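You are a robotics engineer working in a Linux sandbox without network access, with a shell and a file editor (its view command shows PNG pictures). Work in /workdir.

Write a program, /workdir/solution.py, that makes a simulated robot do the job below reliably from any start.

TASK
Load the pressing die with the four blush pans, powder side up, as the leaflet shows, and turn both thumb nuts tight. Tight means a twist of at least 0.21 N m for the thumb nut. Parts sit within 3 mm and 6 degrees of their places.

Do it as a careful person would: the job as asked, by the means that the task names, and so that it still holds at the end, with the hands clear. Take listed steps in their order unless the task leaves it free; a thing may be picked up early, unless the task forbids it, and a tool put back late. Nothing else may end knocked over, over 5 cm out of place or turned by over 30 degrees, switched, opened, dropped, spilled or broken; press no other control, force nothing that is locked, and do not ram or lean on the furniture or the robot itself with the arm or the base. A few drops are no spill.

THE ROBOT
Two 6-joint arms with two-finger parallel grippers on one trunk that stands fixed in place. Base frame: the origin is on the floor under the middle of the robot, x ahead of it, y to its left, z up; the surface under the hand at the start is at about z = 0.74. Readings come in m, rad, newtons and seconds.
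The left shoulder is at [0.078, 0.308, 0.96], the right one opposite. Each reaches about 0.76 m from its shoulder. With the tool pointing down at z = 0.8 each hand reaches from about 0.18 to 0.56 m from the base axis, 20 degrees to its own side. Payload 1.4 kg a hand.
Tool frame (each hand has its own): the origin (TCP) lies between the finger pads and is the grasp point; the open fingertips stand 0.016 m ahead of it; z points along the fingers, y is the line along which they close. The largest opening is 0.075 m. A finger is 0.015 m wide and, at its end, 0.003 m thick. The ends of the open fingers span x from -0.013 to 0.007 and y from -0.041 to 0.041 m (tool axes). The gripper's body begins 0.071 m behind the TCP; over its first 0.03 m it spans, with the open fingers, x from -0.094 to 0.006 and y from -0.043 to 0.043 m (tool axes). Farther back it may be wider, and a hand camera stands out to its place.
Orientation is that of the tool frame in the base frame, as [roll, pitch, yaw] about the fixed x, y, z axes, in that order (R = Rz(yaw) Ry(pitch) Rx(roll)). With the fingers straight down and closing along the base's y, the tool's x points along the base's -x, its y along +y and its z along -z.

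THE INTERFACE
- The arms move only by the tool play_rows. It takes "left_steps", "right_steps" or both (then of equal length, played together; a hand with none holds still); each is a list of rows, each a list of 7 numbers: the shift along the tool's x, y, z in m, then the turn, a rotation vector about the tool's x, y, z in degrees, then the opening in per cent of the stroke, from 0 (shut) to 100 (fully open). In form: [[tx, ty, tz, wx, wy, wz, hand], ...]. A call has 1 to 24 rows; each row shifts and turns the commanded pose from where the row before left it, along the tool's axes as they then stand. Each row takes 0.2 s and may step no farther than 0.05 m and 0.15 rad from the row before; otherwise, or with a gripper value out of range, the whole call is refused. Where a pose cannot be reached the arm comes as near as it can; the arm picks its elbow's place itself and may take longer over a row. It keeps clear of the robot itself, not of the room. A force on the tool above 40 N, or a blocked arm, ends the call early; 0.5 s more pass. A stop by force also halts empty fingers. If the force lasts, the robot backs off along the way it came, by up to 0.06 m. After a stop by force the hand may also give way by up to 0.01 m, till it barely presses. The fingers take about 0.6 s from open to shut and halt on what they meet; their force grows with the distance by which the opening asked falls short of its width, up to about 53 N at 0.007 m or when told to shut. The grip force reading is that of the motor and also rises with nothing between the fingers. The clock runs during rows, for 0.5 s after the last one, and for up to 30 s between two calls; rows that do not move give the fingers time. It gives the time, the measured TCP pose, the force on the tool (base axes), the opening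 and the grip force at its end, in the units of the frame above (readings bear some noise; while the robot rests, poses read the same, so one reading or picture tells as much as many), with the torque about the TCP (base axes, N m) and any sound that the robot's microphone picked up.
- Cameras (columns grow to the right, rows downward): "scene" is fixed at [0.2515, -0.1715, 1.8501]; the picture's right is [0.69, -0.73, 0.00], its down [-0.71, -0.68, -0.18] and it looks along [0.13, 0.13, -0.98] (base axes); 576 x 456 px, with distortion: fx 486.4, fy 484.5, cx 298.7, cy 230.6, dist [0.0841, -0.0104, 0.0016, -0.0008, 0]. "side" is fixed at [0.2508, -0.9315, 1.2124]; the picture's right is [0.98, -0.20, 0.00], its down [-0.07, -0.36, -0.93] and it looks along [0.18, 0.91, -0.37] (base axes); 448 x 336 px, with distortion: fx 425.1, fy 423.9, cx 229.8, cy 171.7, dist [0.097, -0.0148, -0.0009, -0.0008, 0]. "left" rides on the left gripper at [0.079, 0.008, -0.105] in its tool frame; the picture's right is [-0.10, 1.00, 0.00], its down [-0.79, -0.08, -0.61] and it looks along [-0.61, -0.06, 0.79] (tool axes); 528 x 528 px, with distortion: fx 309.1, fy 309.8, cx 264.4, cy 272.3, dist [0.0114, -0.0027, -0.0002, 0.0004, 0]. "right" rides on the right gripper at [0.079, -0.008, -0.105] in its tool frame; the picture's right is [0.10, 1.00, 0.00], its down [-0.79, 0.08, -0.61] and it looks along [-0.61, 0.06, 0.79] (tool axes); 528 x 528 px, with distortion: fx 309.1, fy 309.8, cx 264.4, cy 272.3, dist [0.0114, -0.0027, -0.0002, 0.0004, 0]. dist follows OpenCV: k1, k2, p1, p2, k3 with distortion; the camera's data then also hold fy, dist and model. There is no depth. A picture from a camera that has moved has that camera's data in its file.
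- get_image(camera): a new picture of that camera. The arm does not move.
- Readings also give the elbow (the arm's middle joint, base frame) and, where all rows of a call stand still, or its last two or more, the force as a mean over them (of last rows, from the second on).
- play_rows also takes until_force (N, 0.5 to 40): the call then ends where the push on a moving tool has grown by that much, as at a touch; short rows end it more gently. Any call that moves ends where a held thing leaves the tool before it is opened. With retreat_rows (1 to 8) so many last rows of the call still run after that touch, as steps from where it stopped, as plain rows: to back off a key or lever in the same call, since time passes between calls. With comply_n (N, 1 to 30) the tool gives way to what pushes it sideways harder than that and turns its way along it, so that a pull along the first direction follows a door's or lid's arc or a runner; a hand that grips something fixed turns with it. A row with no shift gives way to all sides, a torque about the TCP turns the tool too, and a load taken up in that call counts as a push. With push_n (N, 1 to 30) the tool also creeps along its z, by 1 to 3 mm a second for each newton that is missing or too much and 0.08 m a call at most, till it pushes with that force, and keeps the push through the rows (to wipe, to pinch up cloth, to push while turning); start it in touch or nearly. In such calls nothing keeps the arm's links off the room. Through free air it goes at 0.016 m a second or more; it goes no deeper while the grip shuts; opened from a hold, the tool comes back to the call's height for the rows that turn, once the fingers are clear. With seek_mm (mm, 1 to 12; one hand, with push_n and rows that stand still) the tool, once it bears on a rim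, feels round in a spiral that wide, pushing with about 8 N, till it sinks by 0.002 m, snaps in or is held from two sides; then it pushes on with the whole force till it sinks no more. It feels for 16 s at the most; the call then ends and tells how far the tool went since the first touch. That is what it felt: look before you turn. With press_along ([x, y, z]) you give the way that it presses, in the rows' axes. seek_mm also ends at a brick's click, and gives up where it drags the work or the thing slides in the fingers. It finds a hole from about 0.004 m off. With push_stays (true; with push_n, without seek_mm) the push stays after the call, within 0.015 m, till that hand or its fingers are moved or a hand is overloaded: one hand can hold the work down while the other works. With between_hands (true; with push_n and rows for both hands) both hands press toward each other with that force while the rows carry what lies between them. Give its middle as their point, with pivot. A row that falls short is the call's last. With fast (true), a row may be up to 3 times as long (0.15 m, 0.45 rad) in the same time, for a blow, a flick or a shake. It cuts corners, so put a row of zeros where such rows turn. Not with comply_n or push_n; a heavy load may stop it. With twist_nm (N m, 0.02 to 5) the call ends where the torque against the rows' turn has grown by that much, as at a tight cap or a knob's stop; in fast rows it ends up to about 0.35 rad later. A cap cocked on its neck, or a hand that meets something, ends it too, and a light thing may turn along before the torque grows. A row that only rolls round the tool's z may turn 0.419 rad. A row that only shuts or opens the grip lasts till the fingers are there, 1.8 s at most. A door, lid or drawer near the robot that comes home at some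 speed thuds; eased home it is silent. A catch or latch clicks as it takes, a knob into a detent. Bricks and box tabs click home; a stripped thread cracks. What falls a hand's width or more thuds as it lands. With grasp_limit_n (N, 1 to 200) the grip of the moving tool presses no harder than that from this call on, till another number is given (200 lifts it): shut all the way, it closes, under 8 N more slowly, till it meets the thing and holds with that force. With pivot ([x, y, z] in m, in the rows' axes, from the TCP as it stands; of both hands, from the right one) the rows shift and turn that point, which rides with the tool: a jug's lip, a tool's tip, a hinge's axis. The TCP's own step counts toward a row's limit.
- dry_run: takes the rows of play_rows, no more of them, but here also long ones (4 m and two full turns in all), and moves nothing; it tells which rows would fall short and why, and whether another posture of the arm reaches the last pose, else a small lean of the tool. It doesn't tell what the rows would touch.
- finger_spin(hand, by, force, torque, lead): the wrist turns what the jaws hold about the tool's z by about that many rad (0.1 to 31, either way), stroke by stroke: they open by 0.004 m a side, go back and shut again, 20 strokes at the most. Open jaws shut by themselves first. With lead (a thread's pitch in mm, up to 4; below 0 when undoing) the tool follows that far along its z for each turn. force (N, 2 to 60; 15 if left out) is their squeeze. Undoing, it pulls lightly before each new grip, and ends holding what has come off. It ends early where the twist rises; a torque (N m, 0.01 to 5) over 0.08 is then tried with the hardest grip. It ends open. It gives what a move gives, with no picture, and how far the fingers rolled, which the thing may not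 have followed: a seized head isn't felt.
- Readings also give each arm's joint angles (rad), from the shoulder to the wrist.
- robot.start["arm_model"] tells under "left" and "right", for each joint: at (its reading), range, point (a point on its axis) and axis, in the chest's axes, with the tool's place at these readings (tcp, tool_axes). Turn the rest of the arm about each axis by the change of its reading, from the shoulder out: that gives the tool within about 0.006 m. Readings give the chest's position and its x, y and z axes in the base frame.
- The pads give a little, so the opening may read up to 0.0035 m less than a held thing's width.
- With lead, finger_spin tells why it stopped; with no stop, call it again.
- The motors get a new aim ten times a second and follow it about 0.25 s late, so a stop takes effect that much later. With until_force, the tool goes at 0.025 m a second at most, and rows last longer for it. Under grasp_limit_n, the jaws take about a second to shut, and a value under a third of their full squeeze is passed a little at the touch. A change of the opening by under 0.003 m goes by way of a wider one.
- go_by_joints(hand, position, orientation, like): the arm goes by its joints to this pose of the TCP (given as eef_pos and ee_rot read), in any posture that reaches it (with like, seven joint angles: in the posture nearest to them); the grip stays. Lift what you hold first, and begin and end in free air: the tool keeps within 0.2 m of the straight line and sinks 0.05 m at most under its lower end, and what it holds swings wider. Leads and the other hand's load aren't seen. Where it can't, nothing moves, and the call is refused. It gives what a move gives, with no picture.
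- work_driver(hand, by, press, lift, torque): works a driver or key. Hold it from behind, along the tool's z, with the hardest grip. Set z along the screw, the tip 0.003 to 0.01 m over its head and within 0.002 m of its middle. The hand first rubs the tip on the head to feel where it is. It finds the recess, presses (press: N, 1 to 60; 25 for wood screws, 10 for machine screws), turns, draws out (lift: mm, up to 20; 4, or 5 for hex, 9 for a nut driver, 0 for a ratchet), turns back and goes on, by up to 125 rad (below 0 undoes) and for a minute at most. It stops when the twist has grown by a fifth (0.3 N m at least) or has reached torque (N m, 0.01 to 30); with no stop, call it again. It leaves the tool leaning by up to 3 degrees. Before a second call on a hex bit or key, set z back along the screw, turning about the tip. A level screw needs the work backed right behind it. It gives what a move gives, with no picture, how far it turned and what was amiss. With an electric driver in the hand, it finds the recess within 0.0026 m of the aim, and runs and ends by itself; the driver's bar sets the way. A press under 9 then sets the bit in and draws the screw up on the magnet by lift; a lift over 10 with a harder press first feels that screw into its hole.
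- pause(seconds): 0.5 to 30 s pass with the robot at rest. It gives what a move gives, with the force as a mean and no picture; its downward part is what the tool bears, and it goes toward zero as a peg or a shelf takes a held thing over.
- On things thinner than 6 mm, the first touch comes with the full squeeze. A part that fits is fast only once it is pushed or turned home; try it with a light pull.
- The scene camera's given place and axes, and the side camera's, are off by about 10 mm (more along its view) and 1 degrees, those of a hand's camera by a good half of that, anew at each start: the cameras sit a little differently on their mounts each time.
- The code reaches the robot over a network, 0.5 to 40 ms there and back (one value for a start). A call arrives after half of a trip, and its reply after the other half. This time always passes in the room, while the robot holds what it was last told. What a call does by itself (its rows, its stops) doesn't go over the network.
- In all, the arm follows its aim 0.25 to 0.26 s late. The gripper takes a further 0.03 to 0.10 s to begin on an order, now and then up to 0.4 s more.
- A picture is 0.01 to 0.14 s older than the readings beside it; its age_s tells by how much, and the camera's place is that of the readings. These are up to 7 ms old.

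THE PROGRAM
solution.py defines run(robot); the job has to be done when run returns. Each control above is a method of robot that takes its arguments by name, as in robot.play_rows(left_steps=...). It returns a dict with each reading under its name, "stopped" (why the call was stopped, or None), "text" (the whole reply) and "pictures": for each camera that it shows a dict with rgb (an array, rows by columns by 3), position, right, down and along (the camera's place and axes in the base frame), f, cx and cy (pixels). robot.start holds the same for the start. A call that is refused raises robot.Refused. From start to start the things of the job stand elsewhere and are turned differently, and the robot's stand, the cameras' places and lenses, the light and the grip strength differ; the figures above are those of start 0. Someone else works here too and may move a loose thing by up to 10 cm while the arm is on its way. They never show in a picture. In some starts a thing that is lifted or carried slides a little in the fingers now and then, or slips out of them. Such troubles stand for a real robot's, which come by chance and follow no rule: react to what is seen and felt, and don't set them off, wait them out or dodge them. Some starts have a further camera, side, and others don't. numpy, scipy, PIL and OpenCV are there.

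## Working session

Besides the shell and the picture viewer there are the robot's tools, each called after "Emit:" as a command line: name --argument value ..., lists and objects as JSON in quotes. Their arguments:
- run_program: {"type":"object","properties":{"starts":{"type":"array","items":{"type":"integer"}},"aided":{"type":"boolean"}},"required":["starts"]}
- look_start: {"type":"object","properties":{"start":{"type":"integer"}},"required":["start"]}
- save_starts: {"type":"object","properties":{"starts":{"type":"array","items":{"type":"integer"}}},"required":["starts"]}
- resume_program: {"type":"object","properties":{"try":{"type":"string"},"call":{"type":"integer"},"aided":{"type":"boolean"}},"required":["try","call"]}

Start 0 reads:
clock: 0.0
left_eef_pos: [0.291, 0.415, 0.9741]
left_ee_rot: [3.133, 0.0, -3.138]
left_wrist_force: [-0.2, -0.8, 0.6]
left_wrist_torque: [-0.02, -0.02, 0.02]
left_finger_gap: 0.0751
left_gripper_force: 0.0
left_joint angles: [-0.391, 0.096, 0.0, 1.749, 1.293, 1.58, -0.387]
left_elbow: [0.1019, 0.317, 1.2229]
right_eef_pos: [0.2198, -0.4994, 1.0144]
right_ee_rot: [-3.133, 0.0, 3.136]
right_wrist_force: [0.1, -0.1, -0.7]
right_wrist_torque: [-0.02, -0.02, 0.0]
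right_finger_gap: 0.0751
right_gripper_force: 0.0
right_joint angles: [-0.771, 0.051, 0.0, 1.637, 1.447, 1.576, -0.766]
right_elbow: [0.0841, -0.3231, 1.224]
chest position: [-0.0, -0.0001, 0.96]
chest axes: [[1.0, 0.0, 0.0], [0.0, 1.0, 0.0], [0.0, 0.0, 1.0]]
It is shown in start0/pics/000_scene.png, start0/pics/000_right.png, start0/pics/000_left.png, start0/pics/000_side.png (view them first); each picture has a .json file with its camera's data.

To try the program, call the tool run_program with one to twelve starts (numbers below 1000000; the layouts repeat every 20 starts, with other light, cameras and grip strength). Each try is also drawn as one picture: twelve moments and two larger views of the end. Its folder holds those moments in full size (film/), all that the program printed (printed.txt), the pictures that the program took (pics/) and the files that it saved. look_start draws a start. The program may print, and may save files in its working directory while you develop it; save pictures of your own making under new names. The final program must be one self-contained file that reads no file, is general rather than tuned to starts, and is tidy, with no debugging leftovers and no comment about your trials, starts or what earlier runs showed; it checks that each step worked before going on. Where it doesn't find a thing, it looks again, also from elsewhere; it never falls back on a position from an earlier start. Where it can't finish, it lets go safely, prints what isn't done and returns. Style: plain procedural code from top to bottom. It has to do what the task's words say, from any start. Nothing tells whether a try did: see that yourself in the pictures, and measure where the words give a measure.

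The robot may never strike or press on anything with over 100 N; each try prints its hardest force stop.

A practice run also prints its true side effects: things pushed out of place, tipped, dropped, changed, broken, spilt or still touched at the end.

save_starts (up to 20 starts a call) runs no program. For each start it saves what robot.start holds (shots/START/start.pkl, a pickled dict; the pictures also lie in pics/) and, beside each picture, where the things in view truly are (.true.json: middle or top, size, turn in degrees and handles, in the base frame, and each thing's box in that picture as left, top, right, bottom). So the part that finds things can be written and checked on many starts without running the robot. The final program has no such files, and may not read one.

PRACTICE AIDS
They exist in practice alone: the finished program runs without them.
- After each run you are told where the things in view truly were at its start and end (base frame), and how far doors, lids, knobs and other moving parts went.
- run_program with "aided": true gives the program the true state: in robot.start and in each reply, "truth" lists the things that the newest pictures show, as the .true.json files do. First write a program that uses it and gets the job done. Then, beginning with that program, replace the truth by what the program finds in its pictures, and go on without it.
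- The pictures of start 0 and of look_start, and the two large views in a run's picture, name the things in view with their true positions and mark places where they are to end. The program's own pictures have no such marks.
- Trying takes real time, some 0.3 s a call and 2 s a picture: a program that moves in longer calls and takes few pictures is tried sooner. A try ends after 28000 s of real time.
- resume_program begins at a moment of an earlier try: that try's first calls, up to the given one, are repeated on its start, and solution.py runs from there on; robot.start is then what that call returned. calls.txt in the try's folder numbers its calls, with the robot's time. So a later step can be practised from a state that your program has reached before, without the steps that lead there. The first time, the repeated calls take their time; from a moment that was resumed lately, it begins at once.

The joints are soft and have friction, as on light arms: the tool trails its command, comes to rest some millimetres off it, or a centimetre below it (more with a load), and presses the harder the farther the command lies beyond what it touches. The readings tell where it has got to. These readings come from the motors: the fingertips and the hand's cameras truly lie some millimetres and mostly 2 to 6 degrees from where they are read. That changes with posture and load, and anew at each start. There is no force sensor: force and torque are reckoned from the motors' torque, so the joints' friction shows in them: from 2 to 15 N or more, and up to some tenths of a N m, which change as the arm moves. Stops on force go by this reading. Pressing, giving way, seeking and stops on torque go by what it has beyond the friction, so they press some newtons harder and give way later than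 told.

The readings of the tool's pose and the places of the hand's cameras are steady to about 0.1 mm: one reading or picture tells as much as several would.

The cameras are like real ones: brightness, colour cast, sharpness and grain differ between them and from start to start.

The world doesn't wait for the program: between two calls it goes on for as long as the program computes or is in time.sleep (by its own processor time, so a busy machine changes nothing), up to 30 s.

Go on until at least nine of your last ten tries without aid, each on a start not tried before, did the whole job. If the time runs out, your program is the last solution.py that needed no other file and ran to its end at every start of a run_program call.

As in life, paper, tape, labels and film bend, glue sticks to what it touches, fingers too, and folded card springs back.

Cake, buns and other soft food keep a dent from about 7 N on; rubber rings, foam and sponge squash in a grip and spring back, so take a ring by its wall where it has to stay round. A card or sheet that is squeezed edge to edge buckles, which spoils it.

```bash
cd /workdir; ls -laR . | head -60; cat start0/pics/*.json; nproc; free -g; python3 -V
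```

```text
.:
total 16
drwxr-xr-x  4 agent agent 4096 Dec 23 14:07 .
drwxr-xr-x 22 root  root  4096 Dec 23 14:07 ..
drwxr-xr-x  2 agent agent 4096 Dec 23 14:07 pics
drwxr-xr-x  3 agent agent 4096 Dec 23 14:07 start0

./pics:
total 8
drwxr-xr-x 2 agent agent 4096 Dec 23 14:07 .
drwxr-xr-x 4 agent agent 4096 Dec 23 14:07 ..

./start0:
total 12
drwxr-xr-x 3 agent agent 4096 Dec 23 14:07 .
drwxr-xr-x 4 agent agent 4096 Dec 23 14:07 ..
drwxr-xr-x 2 agent agent 4096 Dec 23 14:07 pics

./start0/pics:
total 1300
drwxr-xr-x 2 agent agent   4096 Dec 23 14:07 .
drwxr-xr-x 3 agent agent   4096 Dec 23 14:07 ..
-rw-r--r-- 1 agent agent    274 Jan  1  1970 000_left.json
-rw-r--r-- 1 agent agent 349341 Jan  1  1970 000_left.png
-rw-r--r-- 1 agent agent    276 Jan  1  1970 000_right.json
-rw-r--r-- 1 agent agent 342057 Jan  1  1970 000_right.png
-rw-r--r-- 1 agent agent    278 Jan  1  1970 000_scene.json
-rw-r--r-- 1 agent agent 379683 Jan  1  1970 000_scene.png
-rw-r--r-- 1 agent agent    277 Jan  1  1970 000_side.json
-rw-r--r-- 1 agent agent 228325 Jan  1  1970 000_side.png
{"position": [0.2114, 0.4226, 1.0791], "right": [0.0931, 0.9956, 0.007], "down": [0.7869, -0.0779, 0.6121], "along": [0.61, -0.0514, -0.7907], "f": 309.1, "cx": 264.4, "cy": 272.3, "fy": 309.8, "dist": [0.0114, -0.0027, -0.0002, 0.0004, 0], "model": "radial", "age_s": 0.03}{"position": [0.14, -0.5064, 1.1187], "right": [-0.0917, 0.9958, -0.011], "down": [0.7872, 0.0793, 0.6116], "along": [0.6099, 0.0475, -0.7911], "f": 309.1, "cx": 264.4, "cy": 272.3, "fy": 309.8, "dist": [0.0114, -0.0027, -0.0002, 0.0004, 0], "model": "radial", "age_s": 0.045}{"position": [0.2515, -0.1715, 1.8501], "right": [0.6873, -0.7263, 0.0], "down": [-0.7142, -0.6758, -0.1822], "along": [0.1323, 0.1252, -0.9833], "f": 486.4, "cx": 298.7, "cy":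 230.6, "fy": 484.5, "dist": [0.0841, -0.0104, 0.0016, -0.0008, 0], "model": "radial", "age_s": 0.035}{"position": [0.2508, -0.9315, 1.2124], "right": [0.9802, -0.1978, 0.0], "down": [-0.0736, -0.3646, -0.9282], "along": [0.1836, 0.9099, -0.372], "f": 425.1, "cx": 229.8, "cy": 171.7, "fy": 423.9, "dist": [0.097, -0.0148, -0.0009, -0.0008, 0], "model": "radial", "age_s": 0.045}2
               total        used        free      shared  buff/cache   available
Mem:               3           0           3           0           0           3
Swap:              0           0           0
Python 3.13.15
```

View /workdir/start0/pics/000_scene.png

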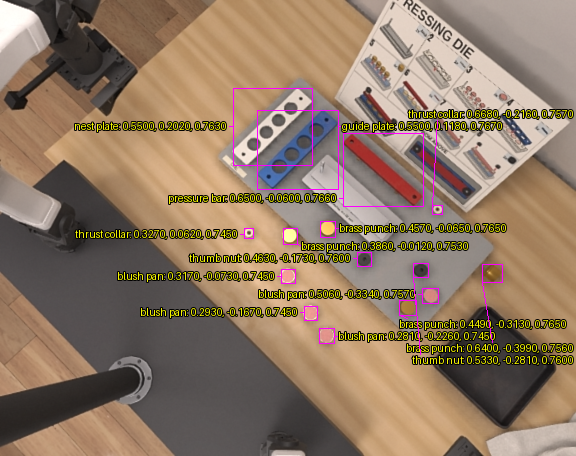

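View /workdir/start0/pics/000_right.png

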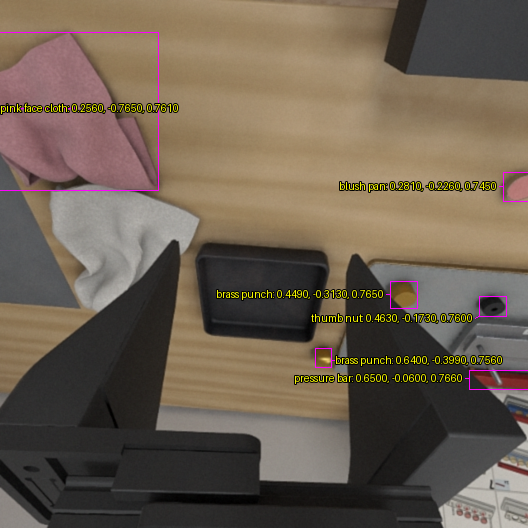

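View /workdir/start0/pics/000_left.png

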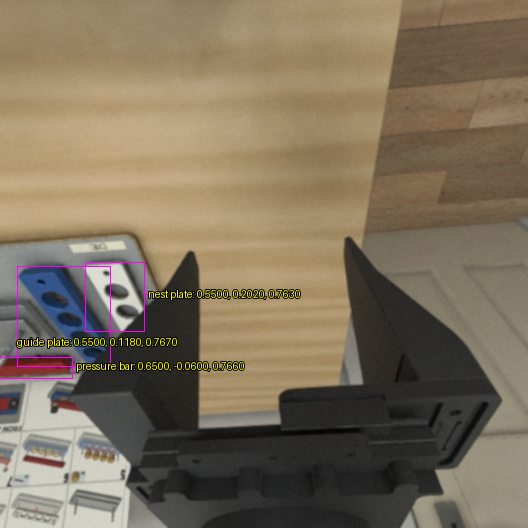

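View /workdir/start0/pics/000_side.png

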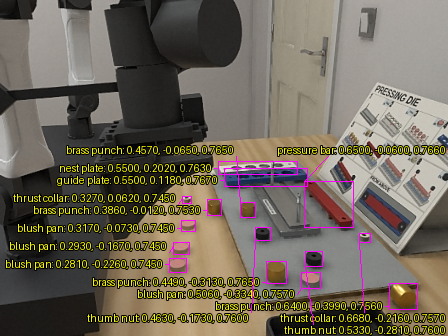

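Emit:
save_starts --starts '[0,1,2,3,4,5,6,7,8,9,10,11,12,13,14,15,16,17,18,19]'

```text
shots/0: start.pkl, pics/000_scene.true.json, pics/000_right.true.json, pics/000_left.true.json, pics/000_side.true.json
shots/1: start.pkl, pics/000_scene.true.json, pics/000_right.true.json, pics/000_left.true.json, pics/000_side.true.json
shots/2: start.pkl, pics/000_scene.true.json, pics/000_right.true.json, pics/000_left.true.json, pics/000_side.true.json
shots/3: start.pkl, pics/000_scene.true.json, pics/000_right.true.json, pics/000_left.true.json, pics/000_side.true.json
shots/4: start.pkl, pics/000_scene.true.json, pics/000_right.true.json, pics/000_left.true.json, pics/000_side.true.json
shots/5: start.pkl, pics/000_scene.true.json, pics/000_right.true.json, pics/000_left.true.json, pics/000_side.true.json
shots/6: start.pkl, pics/000_scene.true.json, pics/000_right.true.json, pics/000_left.true.json, pics/000_side.true.json
shots/7: start.pkl, pics/000_scene.true.json, pics/000_right.true.json, pics/000_left.true.json, pics/000_side.true.json
shots/8: start.pkl, pics/000_scene.true.json, pics/000_right.true.json, pics/000_left.true.json, pics/000_side.true.json
shots/9: start.pkl, pics/000_scene.true.json, pics/000_right.true.json, pics/000_left.true.json, pics/000_side.true.json
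shots/10: start.pkl, pics/000_scene.true.json, pics/000_right.true.json, pics/000_left.true.json, pics/000_side.true.json
shots/11: start.pkl, pics/000_scene.true.json, pics/000_right.true.json, pics/000_left.true.json, pics/000_side.true.json
shots/12: start.pkl, pics/000_scene.true.json, pics/000_right.true.json, pics/000_left.true.json, pics/000_side.true.json
shots/13: start.pkl, pics/000_scene.true.json, pics/000_right.true.json, pics/000_left.true.json, pics/000_side.true.json
shots/14: start.pkl, pics/000_scene.true.json, pics/000_right.true.json, pics/000_left.true.json, pics/000_side.true.json
shots/15: start.pkl, pics/000_scene.true.json, pics/000_right.true.json, pics/000_left.true.json, pics/000_side.true.json
shots/16: start.pkl, pics/000_scene.true.json, pics/000_right.true.json, pics/000_left.true.json, pics/000_side.true.json
shots/17: start.pkl, pics/000_scene.true.json, pics/000_right.true.json, pics/000_left.true.json, pics/000_side.true.json
shots/18: start.pkl, pics/000_scene.true.json, pics/000_right.true.json, pics/000_left.true.json, pics/000_side.true.json
shots/19: start.pkl, pics/000_scene.true.json, pics/000_right.true.json, pics/000_left.true.json, pics/000_side.true.json
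```

```bash
cd /workdir; ls shots/0 shots/0/pics; cat shots/0/pics/000_scene.true.json; python3 -c "
import pickle
s=pickle.load(open('shots/0/start.pkl','rb'))
for k,v in s.items():
    if k=='pictures':
        for c,p in v.items(): print(c,{a:(b if a!='rgb' else b.shape) for a,b in p.items()})
    else: print(k,v)
"; pip list 2>/dev/null
```

```text
shots/0:
pics
start.pkl

shots/0/pics:
000_left.json
000_left.png
000_left.true.json
000_right.json
000_right.png
000_right.true.json
000_scene.json
000_scene.png
000_scene.true.json
000_side.json
000_side.png
000_side.true.json
{"time_s": 0.0, "things": [{"name": "nest plate", "centre": [0.55, 0.202, 0.763], "size": [0.224, 0.05, 0.006], "yaw": 0.0, "tilt": 0, "foot_top_z": [0.76, 0.766], "box": [233, 88, 312, 165]}, {"name": "guide plate", "centre": [0.55, 0.118, 0.767], "size": [0.224, 0.05, 0.014], "yaw": 0.0, "tilt": 0, "foot_top_z": [0.76, 0.774], "box": [257, 110, 338, 189]}, {"name": "pressure bar", "centre": [0.65, -0.06, 0.766], "size": [0.224, 0.03, 0.012], "yaw": -90.0, "tilt": 0, "foot_top_z": [0.76, 0.772], "box": [343, 133, 423, 206]}, {"name": "blush pan", "centre": [0.317, -0.073, 0.745], "size": [0.032, 0.032, 0.01], "yaw": -164.0, "tilt": 0, "foot_top_z": [0.74, 0.75], "box": [281, 269, 295, 283]}, {"name": "brass punch", "centre": [0.386, -0.012, 0.753], "size": [0.033, 0.033, 0.026], "yaw": 53.0, "tilt": 0, "foot_top_z": [0.74, 0.766], "box": [283, 228, 297, 244]}, {"name": "blush pan", "centre": [0.506, -0.334, 0.757], "size": [0.032, 0.032, 0.01], "yaw": -163.0, "tilt": 0, "foot_top_z": [0.752, 0.762], "box": [422, 288, 438, 303]}, {"name": "brass punch", "centre": [0.449, -0.313, 0.765], "size": [0.033, 0.033, 0.026], "yaw": -162.0, "tilt": 0, "foot_top_z": [0.752, 0.778], "box": [399, 300, 416, 315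]}, {"name": "blush pan", "centre": [0.281, -0.226, 0.745], "size": [0.032, 0.032, 0.01], "yaw": -68.0, "tilt": 0, "foot_top_z": [0.74, 0.75], "box": [319, 328, 334, 343]}, {"name": "brass punch", "centre": [0.457, -0.065, 0.765], "size": [0.033, 0.033, 0.026], "yaw": 121.0, "tilt": 0, "foot_top_z": [0.752, 0.778], "box": [320, 221, 335, 237]}, {"name": "blush pan", "centre": [0.293, -0.167, 0.745], "size": [0.032, 0.032, 0.01], "yaw": -76.0, "tilt": 0, "foot_top_z": [0.74, 0.75], "box": [304, 306, 317, 320]}, {"name": "brass punch", "centre": [0.64, -0.399, 0.756], "size": [0.033, 0.033, 0.026], "yaw": -178.0, "tilt": 90, "foot_top_z": [0.737, 0.776], "box": [482, 264, 502, 282]}, {"name": "thrust collar", "centre": [0.327, 0.062, 0.745], "size": [0.02, 0.02, 0.01], "yaw": 31.0, "tilt": 0, "foot_top_z": [0.74, 0.75], "box": [244, 228, 253, 238]}, {"name": "thrust collar", "centre": [0.668, -0.216, 0.757], "size": [0.02, 0.02, 0.01], "yaw": -33.0, "tilt": 0, "foot_top_z": [0.752, 0.762], "box": [432, 205, 442, 214]}, {"name": "thumb nut", "centre": [0.533, -0.281, 0.76], "size": [0.03, 0.03, 0.017], "yaw": -18.0, "tilt": 0, "foot_top_z": [0.752, 0.769], "box": [413, 263, 428, 277]}, {"name": "thumb nut", "centre": [0.463, -0.173, 0.76], "size": [0.03, 0.03, 0.017], "yaw": -154.0, "tilt": 0, "foot_top_z": [0.752, 0.769], "box": [357, 252, 371, 266]}, {"name": "pink face cloth", "centre": [0.256, -0.765, 0.761], "corners": [[0.162, -0.722, 0.743], [0.216, -0.857, 0.751], [0.309, -0.808, 0.776], [0.312, -0.664, 0.743]], "top_z": 0.803, "own_corners": [[0.233, -0.676, 0.743], [0.288, -0.769, 0.743], [0.258, -0.873, 0.743], [0.162, -0.722, 0.743]], "lies_open": 0.33}]}stopped None
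text clock: 0.0
left_eef_pos: [0.291, 0.415, 0.9741]
left_ee_rot: [3.133, 0.0, -3.138]
left_wrist_force: [-0.2, -0.8, 0.6]
left_wrist_torque: [-0.02, -0.02, 0.02]
left_finger_gap: 0.0751
left_gripper_force: 0.0
left_joint angles: [-0.391, 0.096, 0.0, 1.749, 1.293, 1.58, -0.387]
left_elbow: [0.1019, 0.317, 1.2229]
right_eef_pos: [0.2198, -0.4994, 1.0144]
right_ee_rot: [-3.133, 0.0, 3.136]
right_wrist_force: [0.1, -0.1, -0.7]
right_wrist_torque: [-0.02, -0.02, 0.0]
right_finger_gap: 0.0751
right_gripper_force: 0.0
right_joint angles: [-0.771, 0.051, 0.0, 1.637, 1.447, 1.576, -0.766]
right_elbow: [0.0841, -0.3231, 1.224]
chest position: [-0.0, -0.0001, 0.96]
chest axes: [[1.0, 0.0, 0.0], [0.0, 1.0, 0.0], [0.0, 0.0, 1.0]]
clock 0.0
left_eef_pos [0.291, 0.415, 0.9741]
left_ee_rot [3.133, 0.0, -3.138]
left_wrist_force [-0.2, -0.8, 0.6]
left_wrist_torque [-0.02, -0.02, 0.02]
left_finger_gap 0.0751
left_gripper_force 0.0
left_joint angles [-0.391, 0.096, 0.0, 1.749, 1.293, 1.58, -0.387]
left_elbow [0.1019, 0.317, 1.2229]
right_eef_pos [0.2198, -0.4994, 1.0144]
right_ee_rot [-3.133, 0.0, 3.136]
right_wrist_force [0.1, -0.1, -0.7]
right_wrist_torque [-0.02, -0.02, 0.0]
right_finger_gap 0.0751
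right_gripper_force 0.0
right_joint angles [-0.771, 0.051, 0.0, 1.637, 1.447, 1.576, -0.766]
right_elbow [0.0841, -0.3231, 1.224]
chest position [-0.0, -0.0001, 0.96]
chest axes [[1.0, 0.0, 0.0], [0.0, 1.0, 0.0], [0.0, 0.0, 1.0]]
scene {'position': array([ 0.2515, -0.1715,  1.8501]), 'right': array([ 0.6873, -0.7263,  0.    ]), 'down': array([-0.7142, -0.6758, -0.1822]), 'along': array([ 0.1323,  0.1252, -0.9833]), 'f': 486.4, 'cx': 298.7, 'cy': 230.6, 'fy': 484.5, 'dist': array([ 0.0841, -0.0104,  0.0016, -0.0008,  0.    ]), 'model': 'radial', 'age_s': 0.035, 'rgb': (456, 576, 3)}
right {'position': array([ 0.14  , -0.5064,  1.1187]), 'right': array([-0.0917,  0.9958, -0.011 ]), 'down': array([0.7872, 0.0793, 0.6116]), 'along': array([ 0.6099,  0.0475, -0.7911]), 'f': 309.1, 'cx': 264.4, 'cy': 272.3, 'fy': 309.8, 'dist': array([ 0.0114, -0.0027, -0.0002,  0.0004,  0.    ]), 'model': 'radial', 'age_s': 0.045, 'rgb': (528, 528, 3)}
left {'position': array([0.2114, 0.4226, 1.0791]), 'right': array([0.0931, 0.9956, 0.007 ]), 'down': array([ 0.7869, -0.0779,  0.6121]), 'along': array([ 0.61  , -0.0514, -0.7907]), 'f': 309.1, 'cx': 264.4, 'cy': 272.3, 'fy': 309.8, 'dist': array([ 0.0114, -0.0027, -0.0002,  0.0004,  0.    ]), 'model': 'radial', 'age_s': 0.03, 'rgb': (528, 528, 3)}
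side {'position': array([ 0.2508, -0.9315,  1.2124]), 'right': array([ 0.9802, -0.1978,  0.    ]), 'down': array([-0.0736, -0.3646, -0.9282]), 'along': array([ 0.1836,  0.9099, -0.372 ]), 'f': 425.1, 'cx': 229.8, 'cy': 171.7, 'fy': 423.9, 'dist': array([ 0.097 , -0.0148, -0.0009, -0.0008,  0.    ]), 'model': 'radial', 'age_s': 0.045, 'rgb': (336, 448, 3)}
arm_model {'left': {'at': [-0.39165, 0.09512, 0.0, 1.74917, 1.29346, 1.57917, -0.38746], 'range': [[-2.58309, 3.01942], [-1.53589, 2.05949], [0.0, 0.0], [0.03491, 3.05433], [-1.53589, 1.53589], [0.03491, 3.10669], [-2.05949, 2.05949]], 'point': [[0.06, 0.3, -0.0409], [0.0785, 0.3076, 0.0], [0.0785, 0.3076, 0.0], [0.1017, 0.3172, 0.2628], [0.3347, 0.4134, 0.2544], [0.3715, 0.4286, 0.1806], [0.335, 0.4139, 0.1451]], 'axis': [[0.0, 0.0, -1.0], [-0.3817, 0.9243, 0.0], [0.0, 0.0, 0.0], [-0.3817, 0.9243, 0.0], [-0.3817, 0.9243, 0.0], [0.9243, 0.3817, 0.0039], [-0.0004, -0.0091, 1.0]], 'slides': [False, False, False, False, False, False, False], 'tcp': [0.291, 0.4149, 0.0141], 'tool_axes': [[-1.0, -0.0043, -0.0004], [-0.0043, 1.0, 0.0091], [0.0004, 0.0091, -1.0]]}, 'right': {'at': [-0.77144, 0.05079, 0.0, 1.6366, 1.4474, 1.5769, -0.7655], 'range': [[-2.58309, 3.01942], [-1.53589, 2.05949], [0.0, 0.0], [0.03491, 3.05433], [-1.53589, 1.53589], [0.03491, 3.10669], [-2.05949, 2.05949]], 'point': [[0.06, -0.3, -0.0409], [0.0744, -0.3139, 0.0], [0.0744, -0.3139, 0.0], [0.084, -0.3233, 0.2637], [0.2634, -0.4978, 0.2948], [0.2921, -0.5257, 0.221], [0.2638, -0.4985, 0.1855]], 'axis': [[0.0, 0.0, 1.0], [0.6971, 0.7169, 0.0], [0.0, 0.0, 0.0], [0.6971, 0.7169, 0.0], [0.6971, 0.7169, 0.0], [-0.7169, 0.6971, -0.0068], [0.0006, -0.0091, -1.0]], 'slides': [False, False, False, False, False, False, False], 'tcp': [0.2199, -0.4994, 0.0544], 'tool_axes':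 [[-1.0, 0.0059, -0.0007], [0.0059, 0.9999, -0.0091], [0.0006, -0.0091, -1.0]]}}
```

```bash
cd /workdir; python3 -c "
import numpy, scipy, cv2, PIL; print(numpy.__version__, scipy.__version__, cv2.__version__, PIL.__version__)
import importlib
for m in ['matplotlib','torch','sklearn','numba','mujoco','jax']:
    try: importlib.import_module(m); print(m,'ok')
    except Exception as e: print(m,'no')
"; which gcc g++ cc
mkdir -p tmp
python3 -c "
import pickle,cv2,numpy as np
ims=[pickle.load(open(f'shots/{i}/start.pkl','rb'))['pictures']['scene']['rgb'] for i in range(20)]
for k in range(5):
    m=np.vstack([np.hstack(ims[4*k:4*k+2]),np.hstack(ims[4*k+2:4*k+4])])
    cv2.imwrite(f'tmp/m{k}.png',cv2.resize(m[...,::-1],None,fx=1.5,fy=1.5,interpolation=cv2.INTER_CUBIC))
cv2.imwrite('tmp/a.png',cv2.resize(ims[0][0:350,200:576,::-1],None,fx=3.5,fy=3.5,interpolation=cv2.INTER_CUBIC))
"
```

```text
2.3.5 1.16.1 4.12.0 12.3.0
matplotlib no
torch no
sklearn no
numba no
mujoco ok
jax nowhich: no gcc in (/usr/local/sbin:/usr/local/bin:/usr/sbin:/usr/bin:/sbin:/bin)
which: no g++ in (/usr/local/sbin:/usr/local/bin:/usr/sbin:/usr/bin:/sbin:/bin)
which: no cc in (/usr/local/sbin:/usr/local/bin:/usr/sbin:/usr/bin:/sbin:/bin)
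```

View /workdir/tmp/a.png

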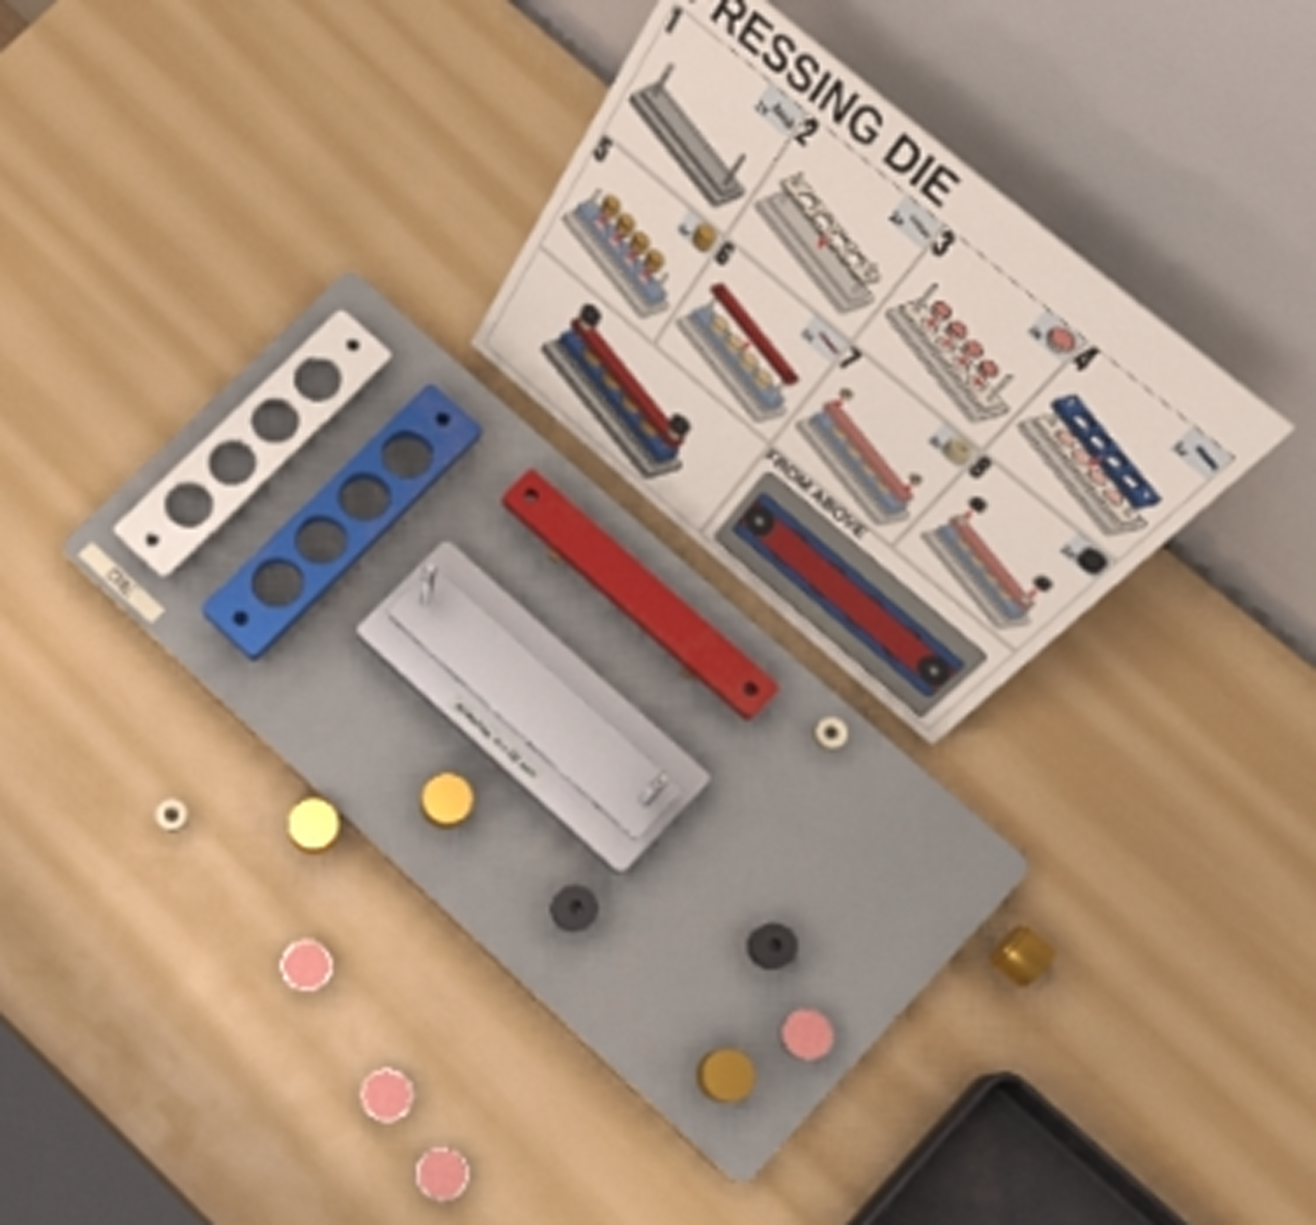

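View /workdir/tmp/m0.png

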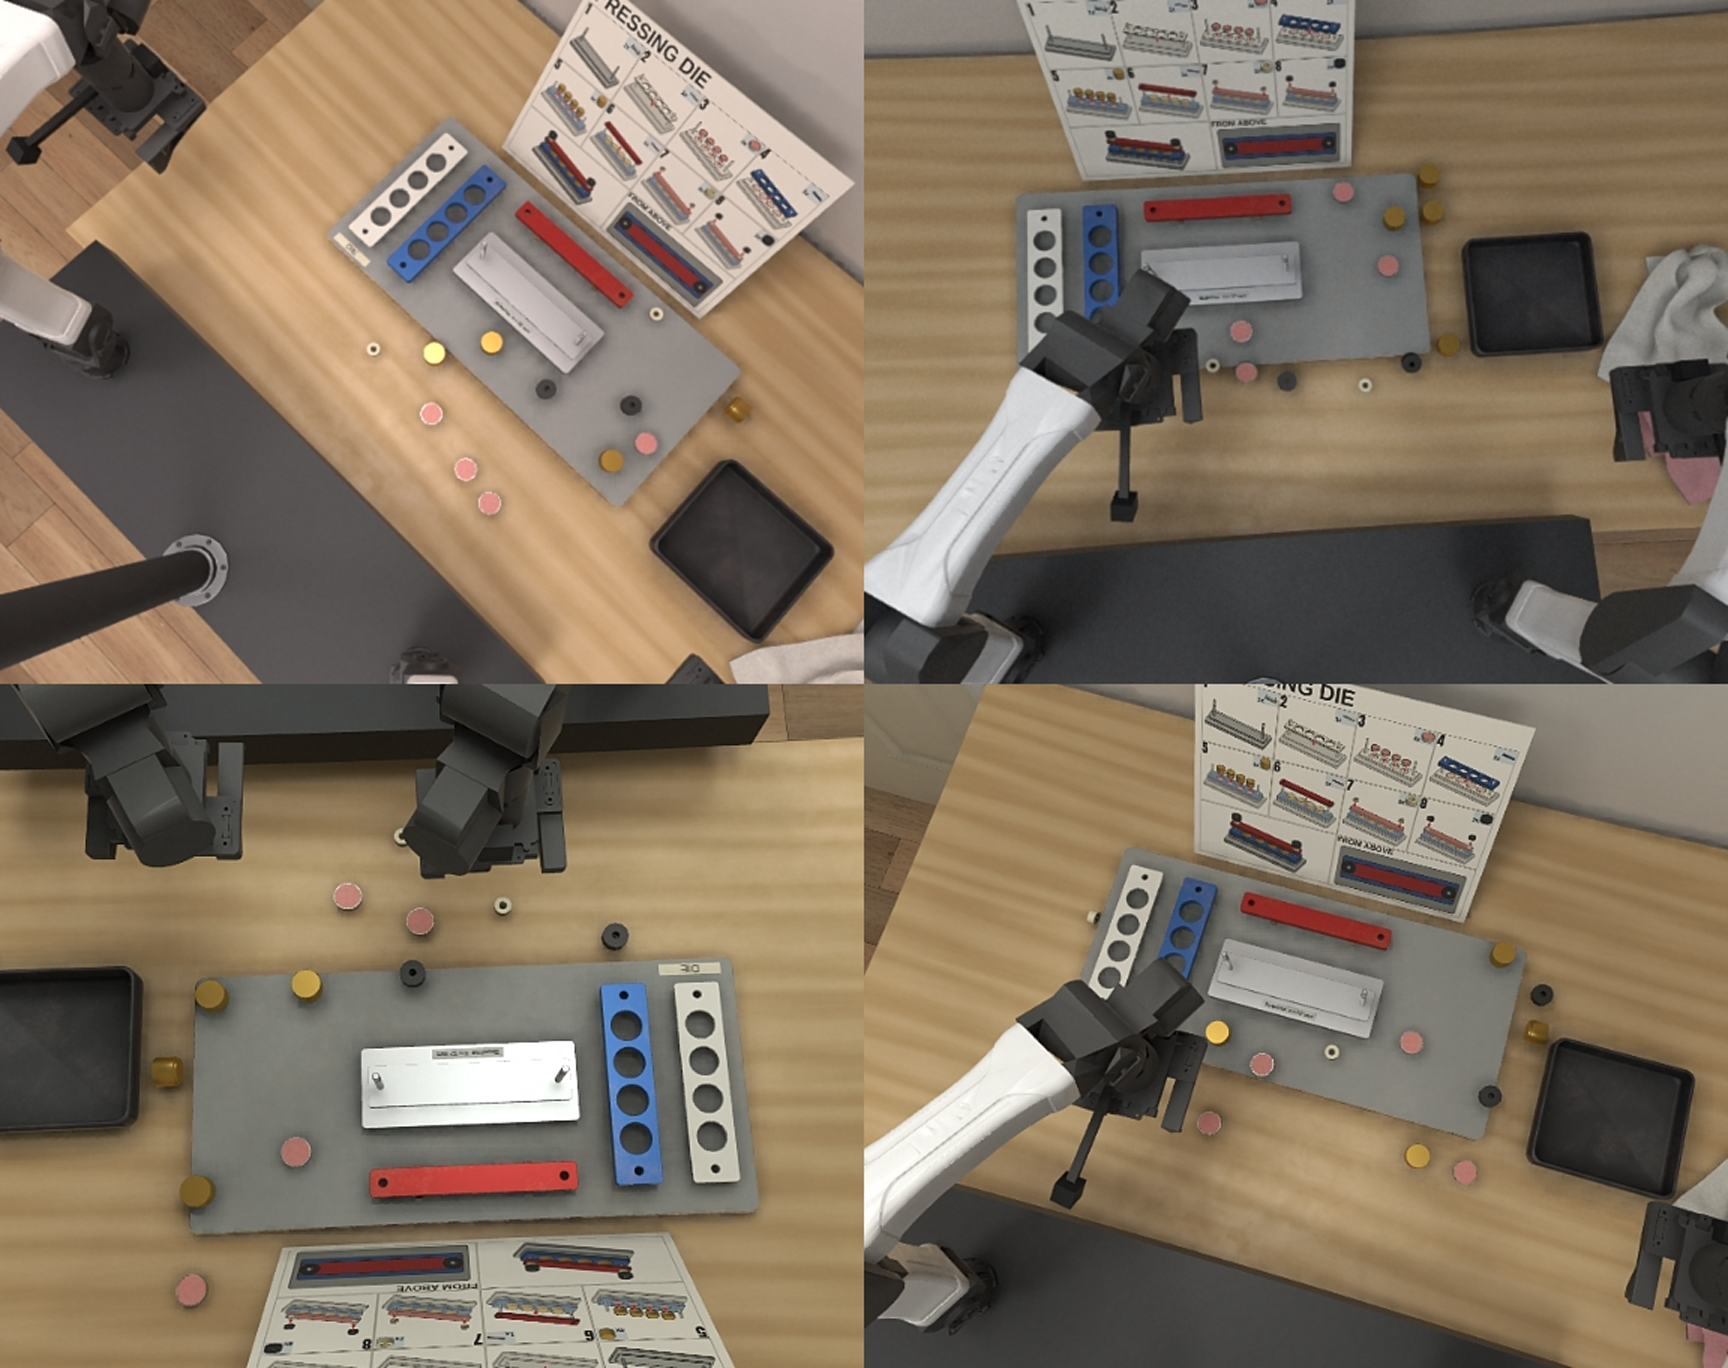

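```bash
cd /workdir; cat > tab.py <<'E'
import json,glob,pickle,sys
import numpy as np
for i in map(int,sys.argv[1:]):
    th={}
    for f in glob.glob(f'shots/{i}/pics/*.true.json'):
        for t in json.load(open(f))['things']:
            th[(t['name'],tuple(t['centre']))]=t
    s=pickle.load(open(f'shots/{i}/start.pkl','rb'))
    print('==',i,list(s['pictures']),s['left_eef_pos'],s['right_eef_pos'],s['chest position'],s['pictures']['scene']['position'],s['pictures']['scene']['f'],s['pictures']['scene']['rgb'].shape,s['pictures']['left']['f'],s['pictures']['left']['rgb'].shape)
    last=None
    for k in sorted(th):
        t=th[k]
        if 'cloth' in t['name']: continue
        if t['name']!=last and not (t['name'] in('nest plate','pressure bar')): print('\n ' if last else ' ',end='')
        if t['name']!=last: print(t['name'],end=': ')
        last=t['name']
        print(' '.join('%d'%round(1000*v) for v in t['centre']), ('y%d'%t['yaw'] if 'plate' in last or 'bar' in last else '')+(' T%d'%t['tilt'] if t.get('tilt') else ''),end='| ')
    print()
E
python3 tab.py $(seq 0 19)
```

```text
== 0 ['scene', 'right', 'left', 'side'] [0.291, 0.415, 0.9741] [0.2198, -0.4994, 1.0144] [-0.0, -0.0001, 0.96] [ 0.2515 -0.1715  1.8501] 486.4 (456, 576, 3) 309.1 (528, 528, 3)
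 blush pan: 281 -226 745 | 293 -167 745 | 317 -73 745 | 506 -334 757 | 
 brass punch: 386 -12 753 | 449 -313 765 | 457 -65 765 | 640 -399 756  T90| 
 guide plate: 550 118 767 y0| nest plate: 550 202 763 y0| pressure bar: 650 -60 766 y-90| 
 thrust collar: 327 62 745 | 668 -216 757 | 
 thumb nut: 463 -173 760 | 533 -281 760 | 
== 1 ['scene', 'right', 'left', 'side'] [0.3181, 0.1027, 0.9745] [0.2433, -0.4817, 0.9733] [-0.0001, 0.0, 0.96] [ 0.2742 -0.0713  1.8025] 464.9 (456, 576, 3) 309.1 (528, 528, 3)
 blush pan: 396 11 752  T33| 456 15 757 | 544 -214 757 | 666 -154 757 | 
 brass punch: 416 -295 753 | 616 -228 765 | 625 -289 753 | 685 -289 753 | 
 guide plate: 550 218 767 y0| nest plate: 550 302 763 y0| pressure bar: 650 40 766 y-90| 
 thrust collar: 364 -166 745 | 407 60 757 | 
 thumb nut: 377 -49 748 | 394 -238 751  T30| 
== 2 ['scene', 'right', 'left', 'side'] [0.3144, 0.1142, 0.9745] [0.2969, -0.1533, 1.0069] [0.0, 0.0003, 0.9602] [0.7086 0.0572 1.7888] 613.1 (456, 576, 3) 309.1 (528, 528, 3)
 blush pan: 312 -43 745 | 346 41 745 | 612 -103 757 | 752 -216 745 | 
 brass punch: 425 -89 765 | 433 -196 765 | 515 -246 756  T90| 650 -207 765 | 
 die base: 545 90 797 | 
 guide plate: 550 268 767 y0| nest plate: 550 352 763 y0| pressure bar: 650 90 766 y-90| 
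 thrust collar: 238 24 745 | 330 140 745 | 
 thumb nut: 375 268 748 | 414 31 760 | 
== 3 ['scene', 'right', 'left', 'side'] [0.3012, 0.1438, 0.9744] [0.2696, -0.4473, 0.9728] [0.0002, -0.0002, 0.9599] [ 0.258  -0.0816  1.8249] 508.3 (456, 576, 3) 309.1 (528, 528, 3)
 blush pan: 327 103 745 | 359 -256 745 | 425 55 757 | 513 -140 757 | 
 brass punch: 361 -187 753 | 450 127 765 | 576 -305 756  T90| 672 -233 765 | 
 guide plate: 550 218 767 y0| nest plate: 550 302 763 y0| pressure bar: 650 40 766 y-90| 
 thrust collar: 469 -35 757 | 573 360 749  T90| 
 thumb nut: 468 -263 760 | 634 -303 748 | 
== 4 ['scene', 'right', 'left', 'side'] [0.2886, 0.4156, 0.9716] [0.223, -0.503, 0.9739] [0.0001, -0.0, 0.9601] [ 0.2703 -0.176   1.8488] 510.2 (456, 576, 3) 309.1 (528, 528, 3)
 blush pan: 339 -175 745 | 438 -64 757 | 496 -390 745 | 664 -336 757 | 
 brass punch: 409 -317 765 | 576 -390 753 | 621 -246 765 | 675 -400 753 | 
 guide plate: 550 118 767 y0| nest plate: 550 202 763 y0| pressure bar: 650 -60 766 y-90| 
 thrust collar: 288 78 745 | 534 -306 757 | 
 thumb nut: 350 -50 748 | 387 -246 748 | 
== 5 ['scene', 'right', 'left', 'side'] [0.3278, 0.2199, 0.9744] [0.2825, -0.4294, 0.9942] [-0.0001, 0.0001, 0.96] [ 0.1558 -0.3037  1.7879] 539.3 (456, 576, 3) 309.1 (528, 528, 3)
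 blush pan: 270 -5 745 | 312 -97 745 | 315 73 745 | 568 -180 752  T29| 
 brass punch: 445 10 765 | 446 182 765 | 681 -16 765 | 700 -198 756  T90| 
 guide plate: 550 318 767 y0| nest plate: 550 402 763 y0| pressure bar: 650 140 766 y-90| 
 thrust collar: 295 263 745 | 331 13 745 | 
 thumb nut: 393 125 751  T27| 442 -180 754  T57| 
== 6 ['scene', 'right', 'left', 'side'] [0.2758, 0.4394, 0.9727] [0.325, -0.2237, 0.9742] [0.0, -0.0001, 0.9599] [0.5902 0.0875 1.8267] 590.0 (456, 576, 3) 309.1 (528, 528, 3)
 blush pan: 441 -203 757 | 447 -55 757 | 481 -332 751  T27| 750 -266 745 | 
 brass punch: 437 7 765 | 495 -243 765 | 542 -310 765 | 653 -293 765 | 
 die base: 545 -10 797 | 
 guide plate: 550 168 767 y0| nest plate: 550 252 763 y0| pressure bar: 650 -10 766 y-90| 
 thrust collar: 362 149 745 | 367 -15 745 | 
 thumb nut: 374 -153 748 | 391 -335 748 | 
== 7 ['scene', 'right', 'left', 'side'] [0.3087, 0.1278, 0.9746] [0.3445, -0.195, 0.9746] [0.0002, -0.0001, 0.96] [0.2498 0.1142 1.8143] 491.9 (456, 576, 3) 309.1 (528, 528, 3)
 blush pan: 307 -178 745 | 319 -28 745 | 391 -124 751  T26| 449 -45 757 | 
 brass punch: 396 -295 753 | 598 -300 753 | 684 -289 753 | 732 -226 756  T90| 
 die base: 545 40 797 | 
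 guide plate: 550 218 767 y0| nest plate: 550 302 763 y0| pressure bar: 650 40 766 y-90| 
 thrust collar: 364 85 745 | 529 -135 757 | 
 thumb nut: 462 -217 760 | 594 -193 760 | 
== 8 ['scene', 'right', 'left', 'side'] [0.2891, 0.4209, 0.9726] [0.3181, -0.2333, 1.0211] [-0.0002, 0.0001, 0.9601] [0.5512 0.0717 1.8182] 482.1 (456, 576, 3) 309.1 (528, 528, 3)
 black sock tray: 485 -475 757 | 
 blush pan: 354 -23 745 | 400 48 754  T45| 442 -259 757 | 496 -182 757 | 
 brass punch: 369 -309 753 | 585 -206 765 | 648 -187 765 | 729 -262 756  T90| 
 guide plate: 550 168 767 y0| nest plate: 550 252 763 y0| pressure bar: 650 -10 766 y-90| 
 thrust collar: 325 -77 745 | 355 -153 745 | 
 thumb nut: 532 -310 760 | 593 -305 760 | 
== 9 ['scene', 'right', 'left', 'side'] [0.2982, 0.1504, 1.0035] [0.2668, -0.4525, 0.9745] [0.0, -0.0, 0.9601] [ 0.0177 -0.0229  2.0952] 613.2 (456, 576, 3) 309.1 (528, 528, 3)
 blush pan: 261 -179 745 | 393 -8 751  T27| 537 -68 757 | 623 -64 757 | 
 brass punch: 387 -135 758  T25| 463 -33 765 | 606 -240 753 | 713 -191 757  T17| 
 guide plate: 550 268 767 y0| nest plate: 550 352 763 y0| pressure bar: 650 90 766 y-90| 
 thrust collar: 343 46 745 | 474 -204 757 | 
 thumb nut: 349 99 748 | 354 160 748 | 
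== 10 ['scene', 'right', 'left', 'side'] [0.3029, 0.1423, 0.9743] [0.2779, -0.4397, 0.9726] [-0.0001, -0.0001, 0.9601] [ 0.2327 -0.3437  1.7949] 575.5 (456, 576, 3) 309.1 (528, 528, 3)
 blush pan: 259 -87 745 | 316 29 745 | 446 -210 757 | 528 -178 757 | 
 brass punch: 417 -94 765 | 471 -72 765 | 594 -138 765 | 652 -260 753 | 
 guide plate: 550 268 767 y0| nest plate: 550 352 763 y0| pressure bar: 650 90 766 y-90| 
 thrust collar: 330 216 745 | 408 169 757 | 
 thumb nut: 411 2 760 | 533 -91 760 | 
== 11 ['scene', 'right', 'left', 'side'] [0.2909, 0.4115, 0.9727] [0.2966, -0.2617, 1.0253] [0.0001, 0.0001, 0.9601] [0.2717 0.1009 1.8066] 449.1 (456, 576, 3) 309.1 (528, 528, 3)
 black sock tray: 485 -475 757 | 
 blush pan: 311 -175 745 | 418 -311 757 | 423 -39 757 | 651 -325 754  T45| 
 brass punch: 373 -116 757  T90| 482 -171 765 | 602 -315 765 | 622 -170 765 | 
 guide plate: 550 168 767 y0| nest plate: 550 252 763 y0| pressure bar: 650 -10 766 y-90| 
 thrust collar: 329 -66 745 | 408 -183 757 | 
 thumb nut: 362 -238 748 | 486 -343 748 | 
== 12 ['scene', 'right', 'left', 'side'] [0.3166, 0.1075, 0.9746] [0.3444, -0.1933, 0.9745] [-0.0, 0.0, 0.96] [0.2403 0.0925 1.7641] 519.9 (456, 576, 3) 309.1 (528, 528, 3)
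 blush pan: 459 -181 757 | 463 -81 757 | 516 -192 757 | 687 -225 757 | 
 brass punch: 367 -173 753 | 387 -42 756  T16| 590 -193 765 | 621 -305 756  T90| 
 die base: 545 40 797 | 
 guide plate: 550 218 767 y0| nest plate: 550 302 763 y0| pressure bar: 650 40 766 y-90| 
 thrust collar: 325 50 745 | 374 -263 745  T180| 
 thumb nut: 412 83 760 | 677 -171 760 | 
== 13 ['scene', 'right', 'left', 'side'] [0.2661, 0.4586, 0.9734] [0.2565, -0.4675, 0.9741] [-0.0002, -0.0001, 0.96] [0.1857 0.123  1.8181] 427.4 (456, 576, 3) 309.1 (528, 528, 3)
 blush pan: 445 20 757 | 475 -287 745 | 574 -279 752  T31| 667 -234 757 | 
 brass punch: 387 -48 753 | 389 -115 758  T28| 495 -224 765 | 681 -291 753 | 
 guide plate: 550 218 767 y0| nest plate: 550 302 763 y0| pressure bar: 650 40 766 y-90| 
 thrust collar: 327 72 745 | 406 249 757 | 
 thumb nut: 387 78 748 | 392 139 754  T90| 
== 14 ['scene', 'right', 'left', 'side'] [0.3258, 0.2222, 0.9999] [0.2771, -0.4411, 0.9734] [0.0, 0.0, 0.96] [ 0.2355 -0.2955  1.7557] 611.4 (456, 576, 3) 309.1 (528, 528, 3)
 black sock tray: 485 -425 757 | 
 blush pan: 344 27 745 | 463 20 757 | 546 -277 753  T36| 568 -188 757 | 
 brass punch: 430 -52 765 | 431 -202 765 | 490 -260 765 | 651 -146 765 | 
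 guide plate: 550 218 767 y0| nest plate: 550 302 763 y0| pressure bar: 650 40 766 y-90| 
 thrust collar: 355 185 745 | 515 388 745 | 
 thumb nut: 383 -133 748 | 675 -291 748 | 
== 15 ['scene', 'right', 'left', 'side'] [0.287, 0.1717, 1.0231] [0.2715, -0.445, 0.9739] [-0.0002, 0.0, 0.9601] [0.1885 0.0864 1.8178] 428.8 (456, 576, 3) 309.1 (528, 528, 3)
 blush pan: 314 -48 745 | 545 -146 757 | 565 -13 757 | 645 -77 757 | 
 brass punch: 370 -107 753 | 455 -130 765 | 487 -192 753 | 633 -161 765 | 
 guide plate: 550 318 767 y0| nest plate: 550 402 763 y0| pressure bar: 650 140 766 y-90| 
 thrust collar: 353 110 745 | 684 -28 757 | 
 thumb nut: 373 -40 748 | 394 294 751  T32| 
== 16 ['scene', 'right', 'left', 'side'] [0.2583, 0.461, 1.0215] [0.3081, -0.1286, 0.9975] [-0.0001, 0.0001, 0.96] [0.2871 0.3602 1.7382] 538.5 (456, 576, 3) 309.1 (528, 528, 3)
 black sock tray: 485 -375 757 | 
 blush pan: 401 -221 754  T48| 418 -122 757 | 466 56 757 | 534 -166 757 | 
 brass punch: 350 -103 753 | 445 128 765 | 520 -73 765 | 646 -124 765 | 
 guide plate: 550 268 767 y0| nest plate: 550 352 763 y0| pressure bar: 650 90 766 y-90| 
 thrust collar: 314 17 745 | 410 299 757 | 
 thumb nut: 362 124 748 | 521 -250 748 | 
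== 17 ['scene', 'right', 'left', 'side'] [0.3196, 0.1006, 0.9745] [0.3379, -0.2046, 0.9742] [0.0001, -0.0003, 0.96] [0.8082 0.1548 2.0957] 606.9 (456, 576, 3) 309.1 (528, 528, 3)
 blush pan: 284 -180 745 | 339 -61 745 | 460 -59 757 | 673 -307 757 | 
 brass punch: 360 -189 753 | 458 -244 765 | 459 81 765 | 668 -210 765 | 
 die base: 545 -10 797 | 
 guide plate: 550 168 767 y0| nest plate: 550 252 763 y0| pressure bar: 650 -10 766 y-90| 
 thrust collar: 408 49 757 | 456 -171 757 | 
 thumb nut: 389 -295 748 | 491 -314 760 | 
== 18 ['scene', 'right', 'left', 'side'] [0.3201, 0.0975, 0.9743] [0.3435, -0.1944, 0.9747] [-0.0001, -0.0001, 0.96] [0.6021 0.3163 1.7526] 421.0 (456, 576, 3) 309.1 (528, 528, 3)
 blush pan: 340 108 745 | 377 -187 745 | 504 -195 757 | 506 -269 757 | 
 brass punch: 367 -101 753 | 453 -57 765 | 627 -141 765 | 645 -261 765 | 
 die base: 545 40 797 | 
 guide plate: 544 396 747 y1| nest plate: 550 302 763 y0| pressure bar: 650 40 766 y-90| 
 thrust collar: 356 205 745 | 459 11 757 | 
 thumb nut: 362 -259 748 | 385 33 748 | 
== 19 ['scene', 'right', 'left', 'side'] [0.3109, 0.1211, 0.9744] [0.3374, -0.2054, 0.9745] [-0.0, 0.0001, 0.9602] [ 0.6996 -0.162   1.7086] 427.9 (456, 576, 3) 309.1 (528, 528, 3)
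 blush pan: 308 -93 745 | 323 110 745 | 416 15 757 | 463 -242 757 | 
 brass punch: 519 -211 765 | 537 -288 758  T25| 577 -146 765 | 649 -257 765 | 
 die base: 545 40 797 | 
 guide plate: 550 218 767 y0| nest plate: 550 302 763 y0| pressure bar: 650 40 766 y-90| 
 thrust collar: 390 191 749  T90| 407 -219 757 | 
 thumb nut: 352 -230 748 | 455 67 760 | 
```

Emit:
save_starts --starts '[20,21,22,23,25,33,38,39,1005,2013,3018]'

```text
shots/20: start.pkl, pics/000_scene.true.json, pics/000_right.true.json, pics/000_left.true.json, pics/000_side.true.json
shots/21: start.pkl, pics/000_scene.true.json, pics/000_right.true.json, pics/000_left.true.json, pics/000_side.true.json
shots/22: start.pkl, pics/000_scene.true.json, pics/000_right.true.json, pics/000_left.true.json, pics/000_side.true.json
shots/23: start.pkl, pics/000_scene.true.json, pics/000_right.true.json, pics/000_left.true.json, pics/000_side.true.json
shots/25: start.pkl, pics/000_scene.true.json, pics/000_right.true.json, pics/000_left.true.json, pics/000_side.true.json
shots/33: start.pkl, pics/000_scene.true.json, pics/000_right.true.json, pics/000_left.true.json, pics/000_side.true.json
shots/38: start.pkl, pics/000_scene.true.json, pics/000_right.true.json, pics/000_left.true.json, pics/000_side.true.json
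shots/39: start.pkl, pics/000_scene.true.json, pics/000_right.true.json, pics/000_left.true.json, pics/000_side.true.json
shots/1005: start.pkl, pics/000_scene.true.json, pics/000_right.true.json, pics/000_left.true.json, pics/000_side.true.json
shots/2013: start.pkl, pics/000_scene.true.json, pics/000_right.true.json, pics/000_left.true.json, pics/000_side.true.json
shots/3018: start.pkl, pics/000_scene.true.json, pics/000_right.true.json, pics/000_left.true.json, pics/000_side.true.json
```

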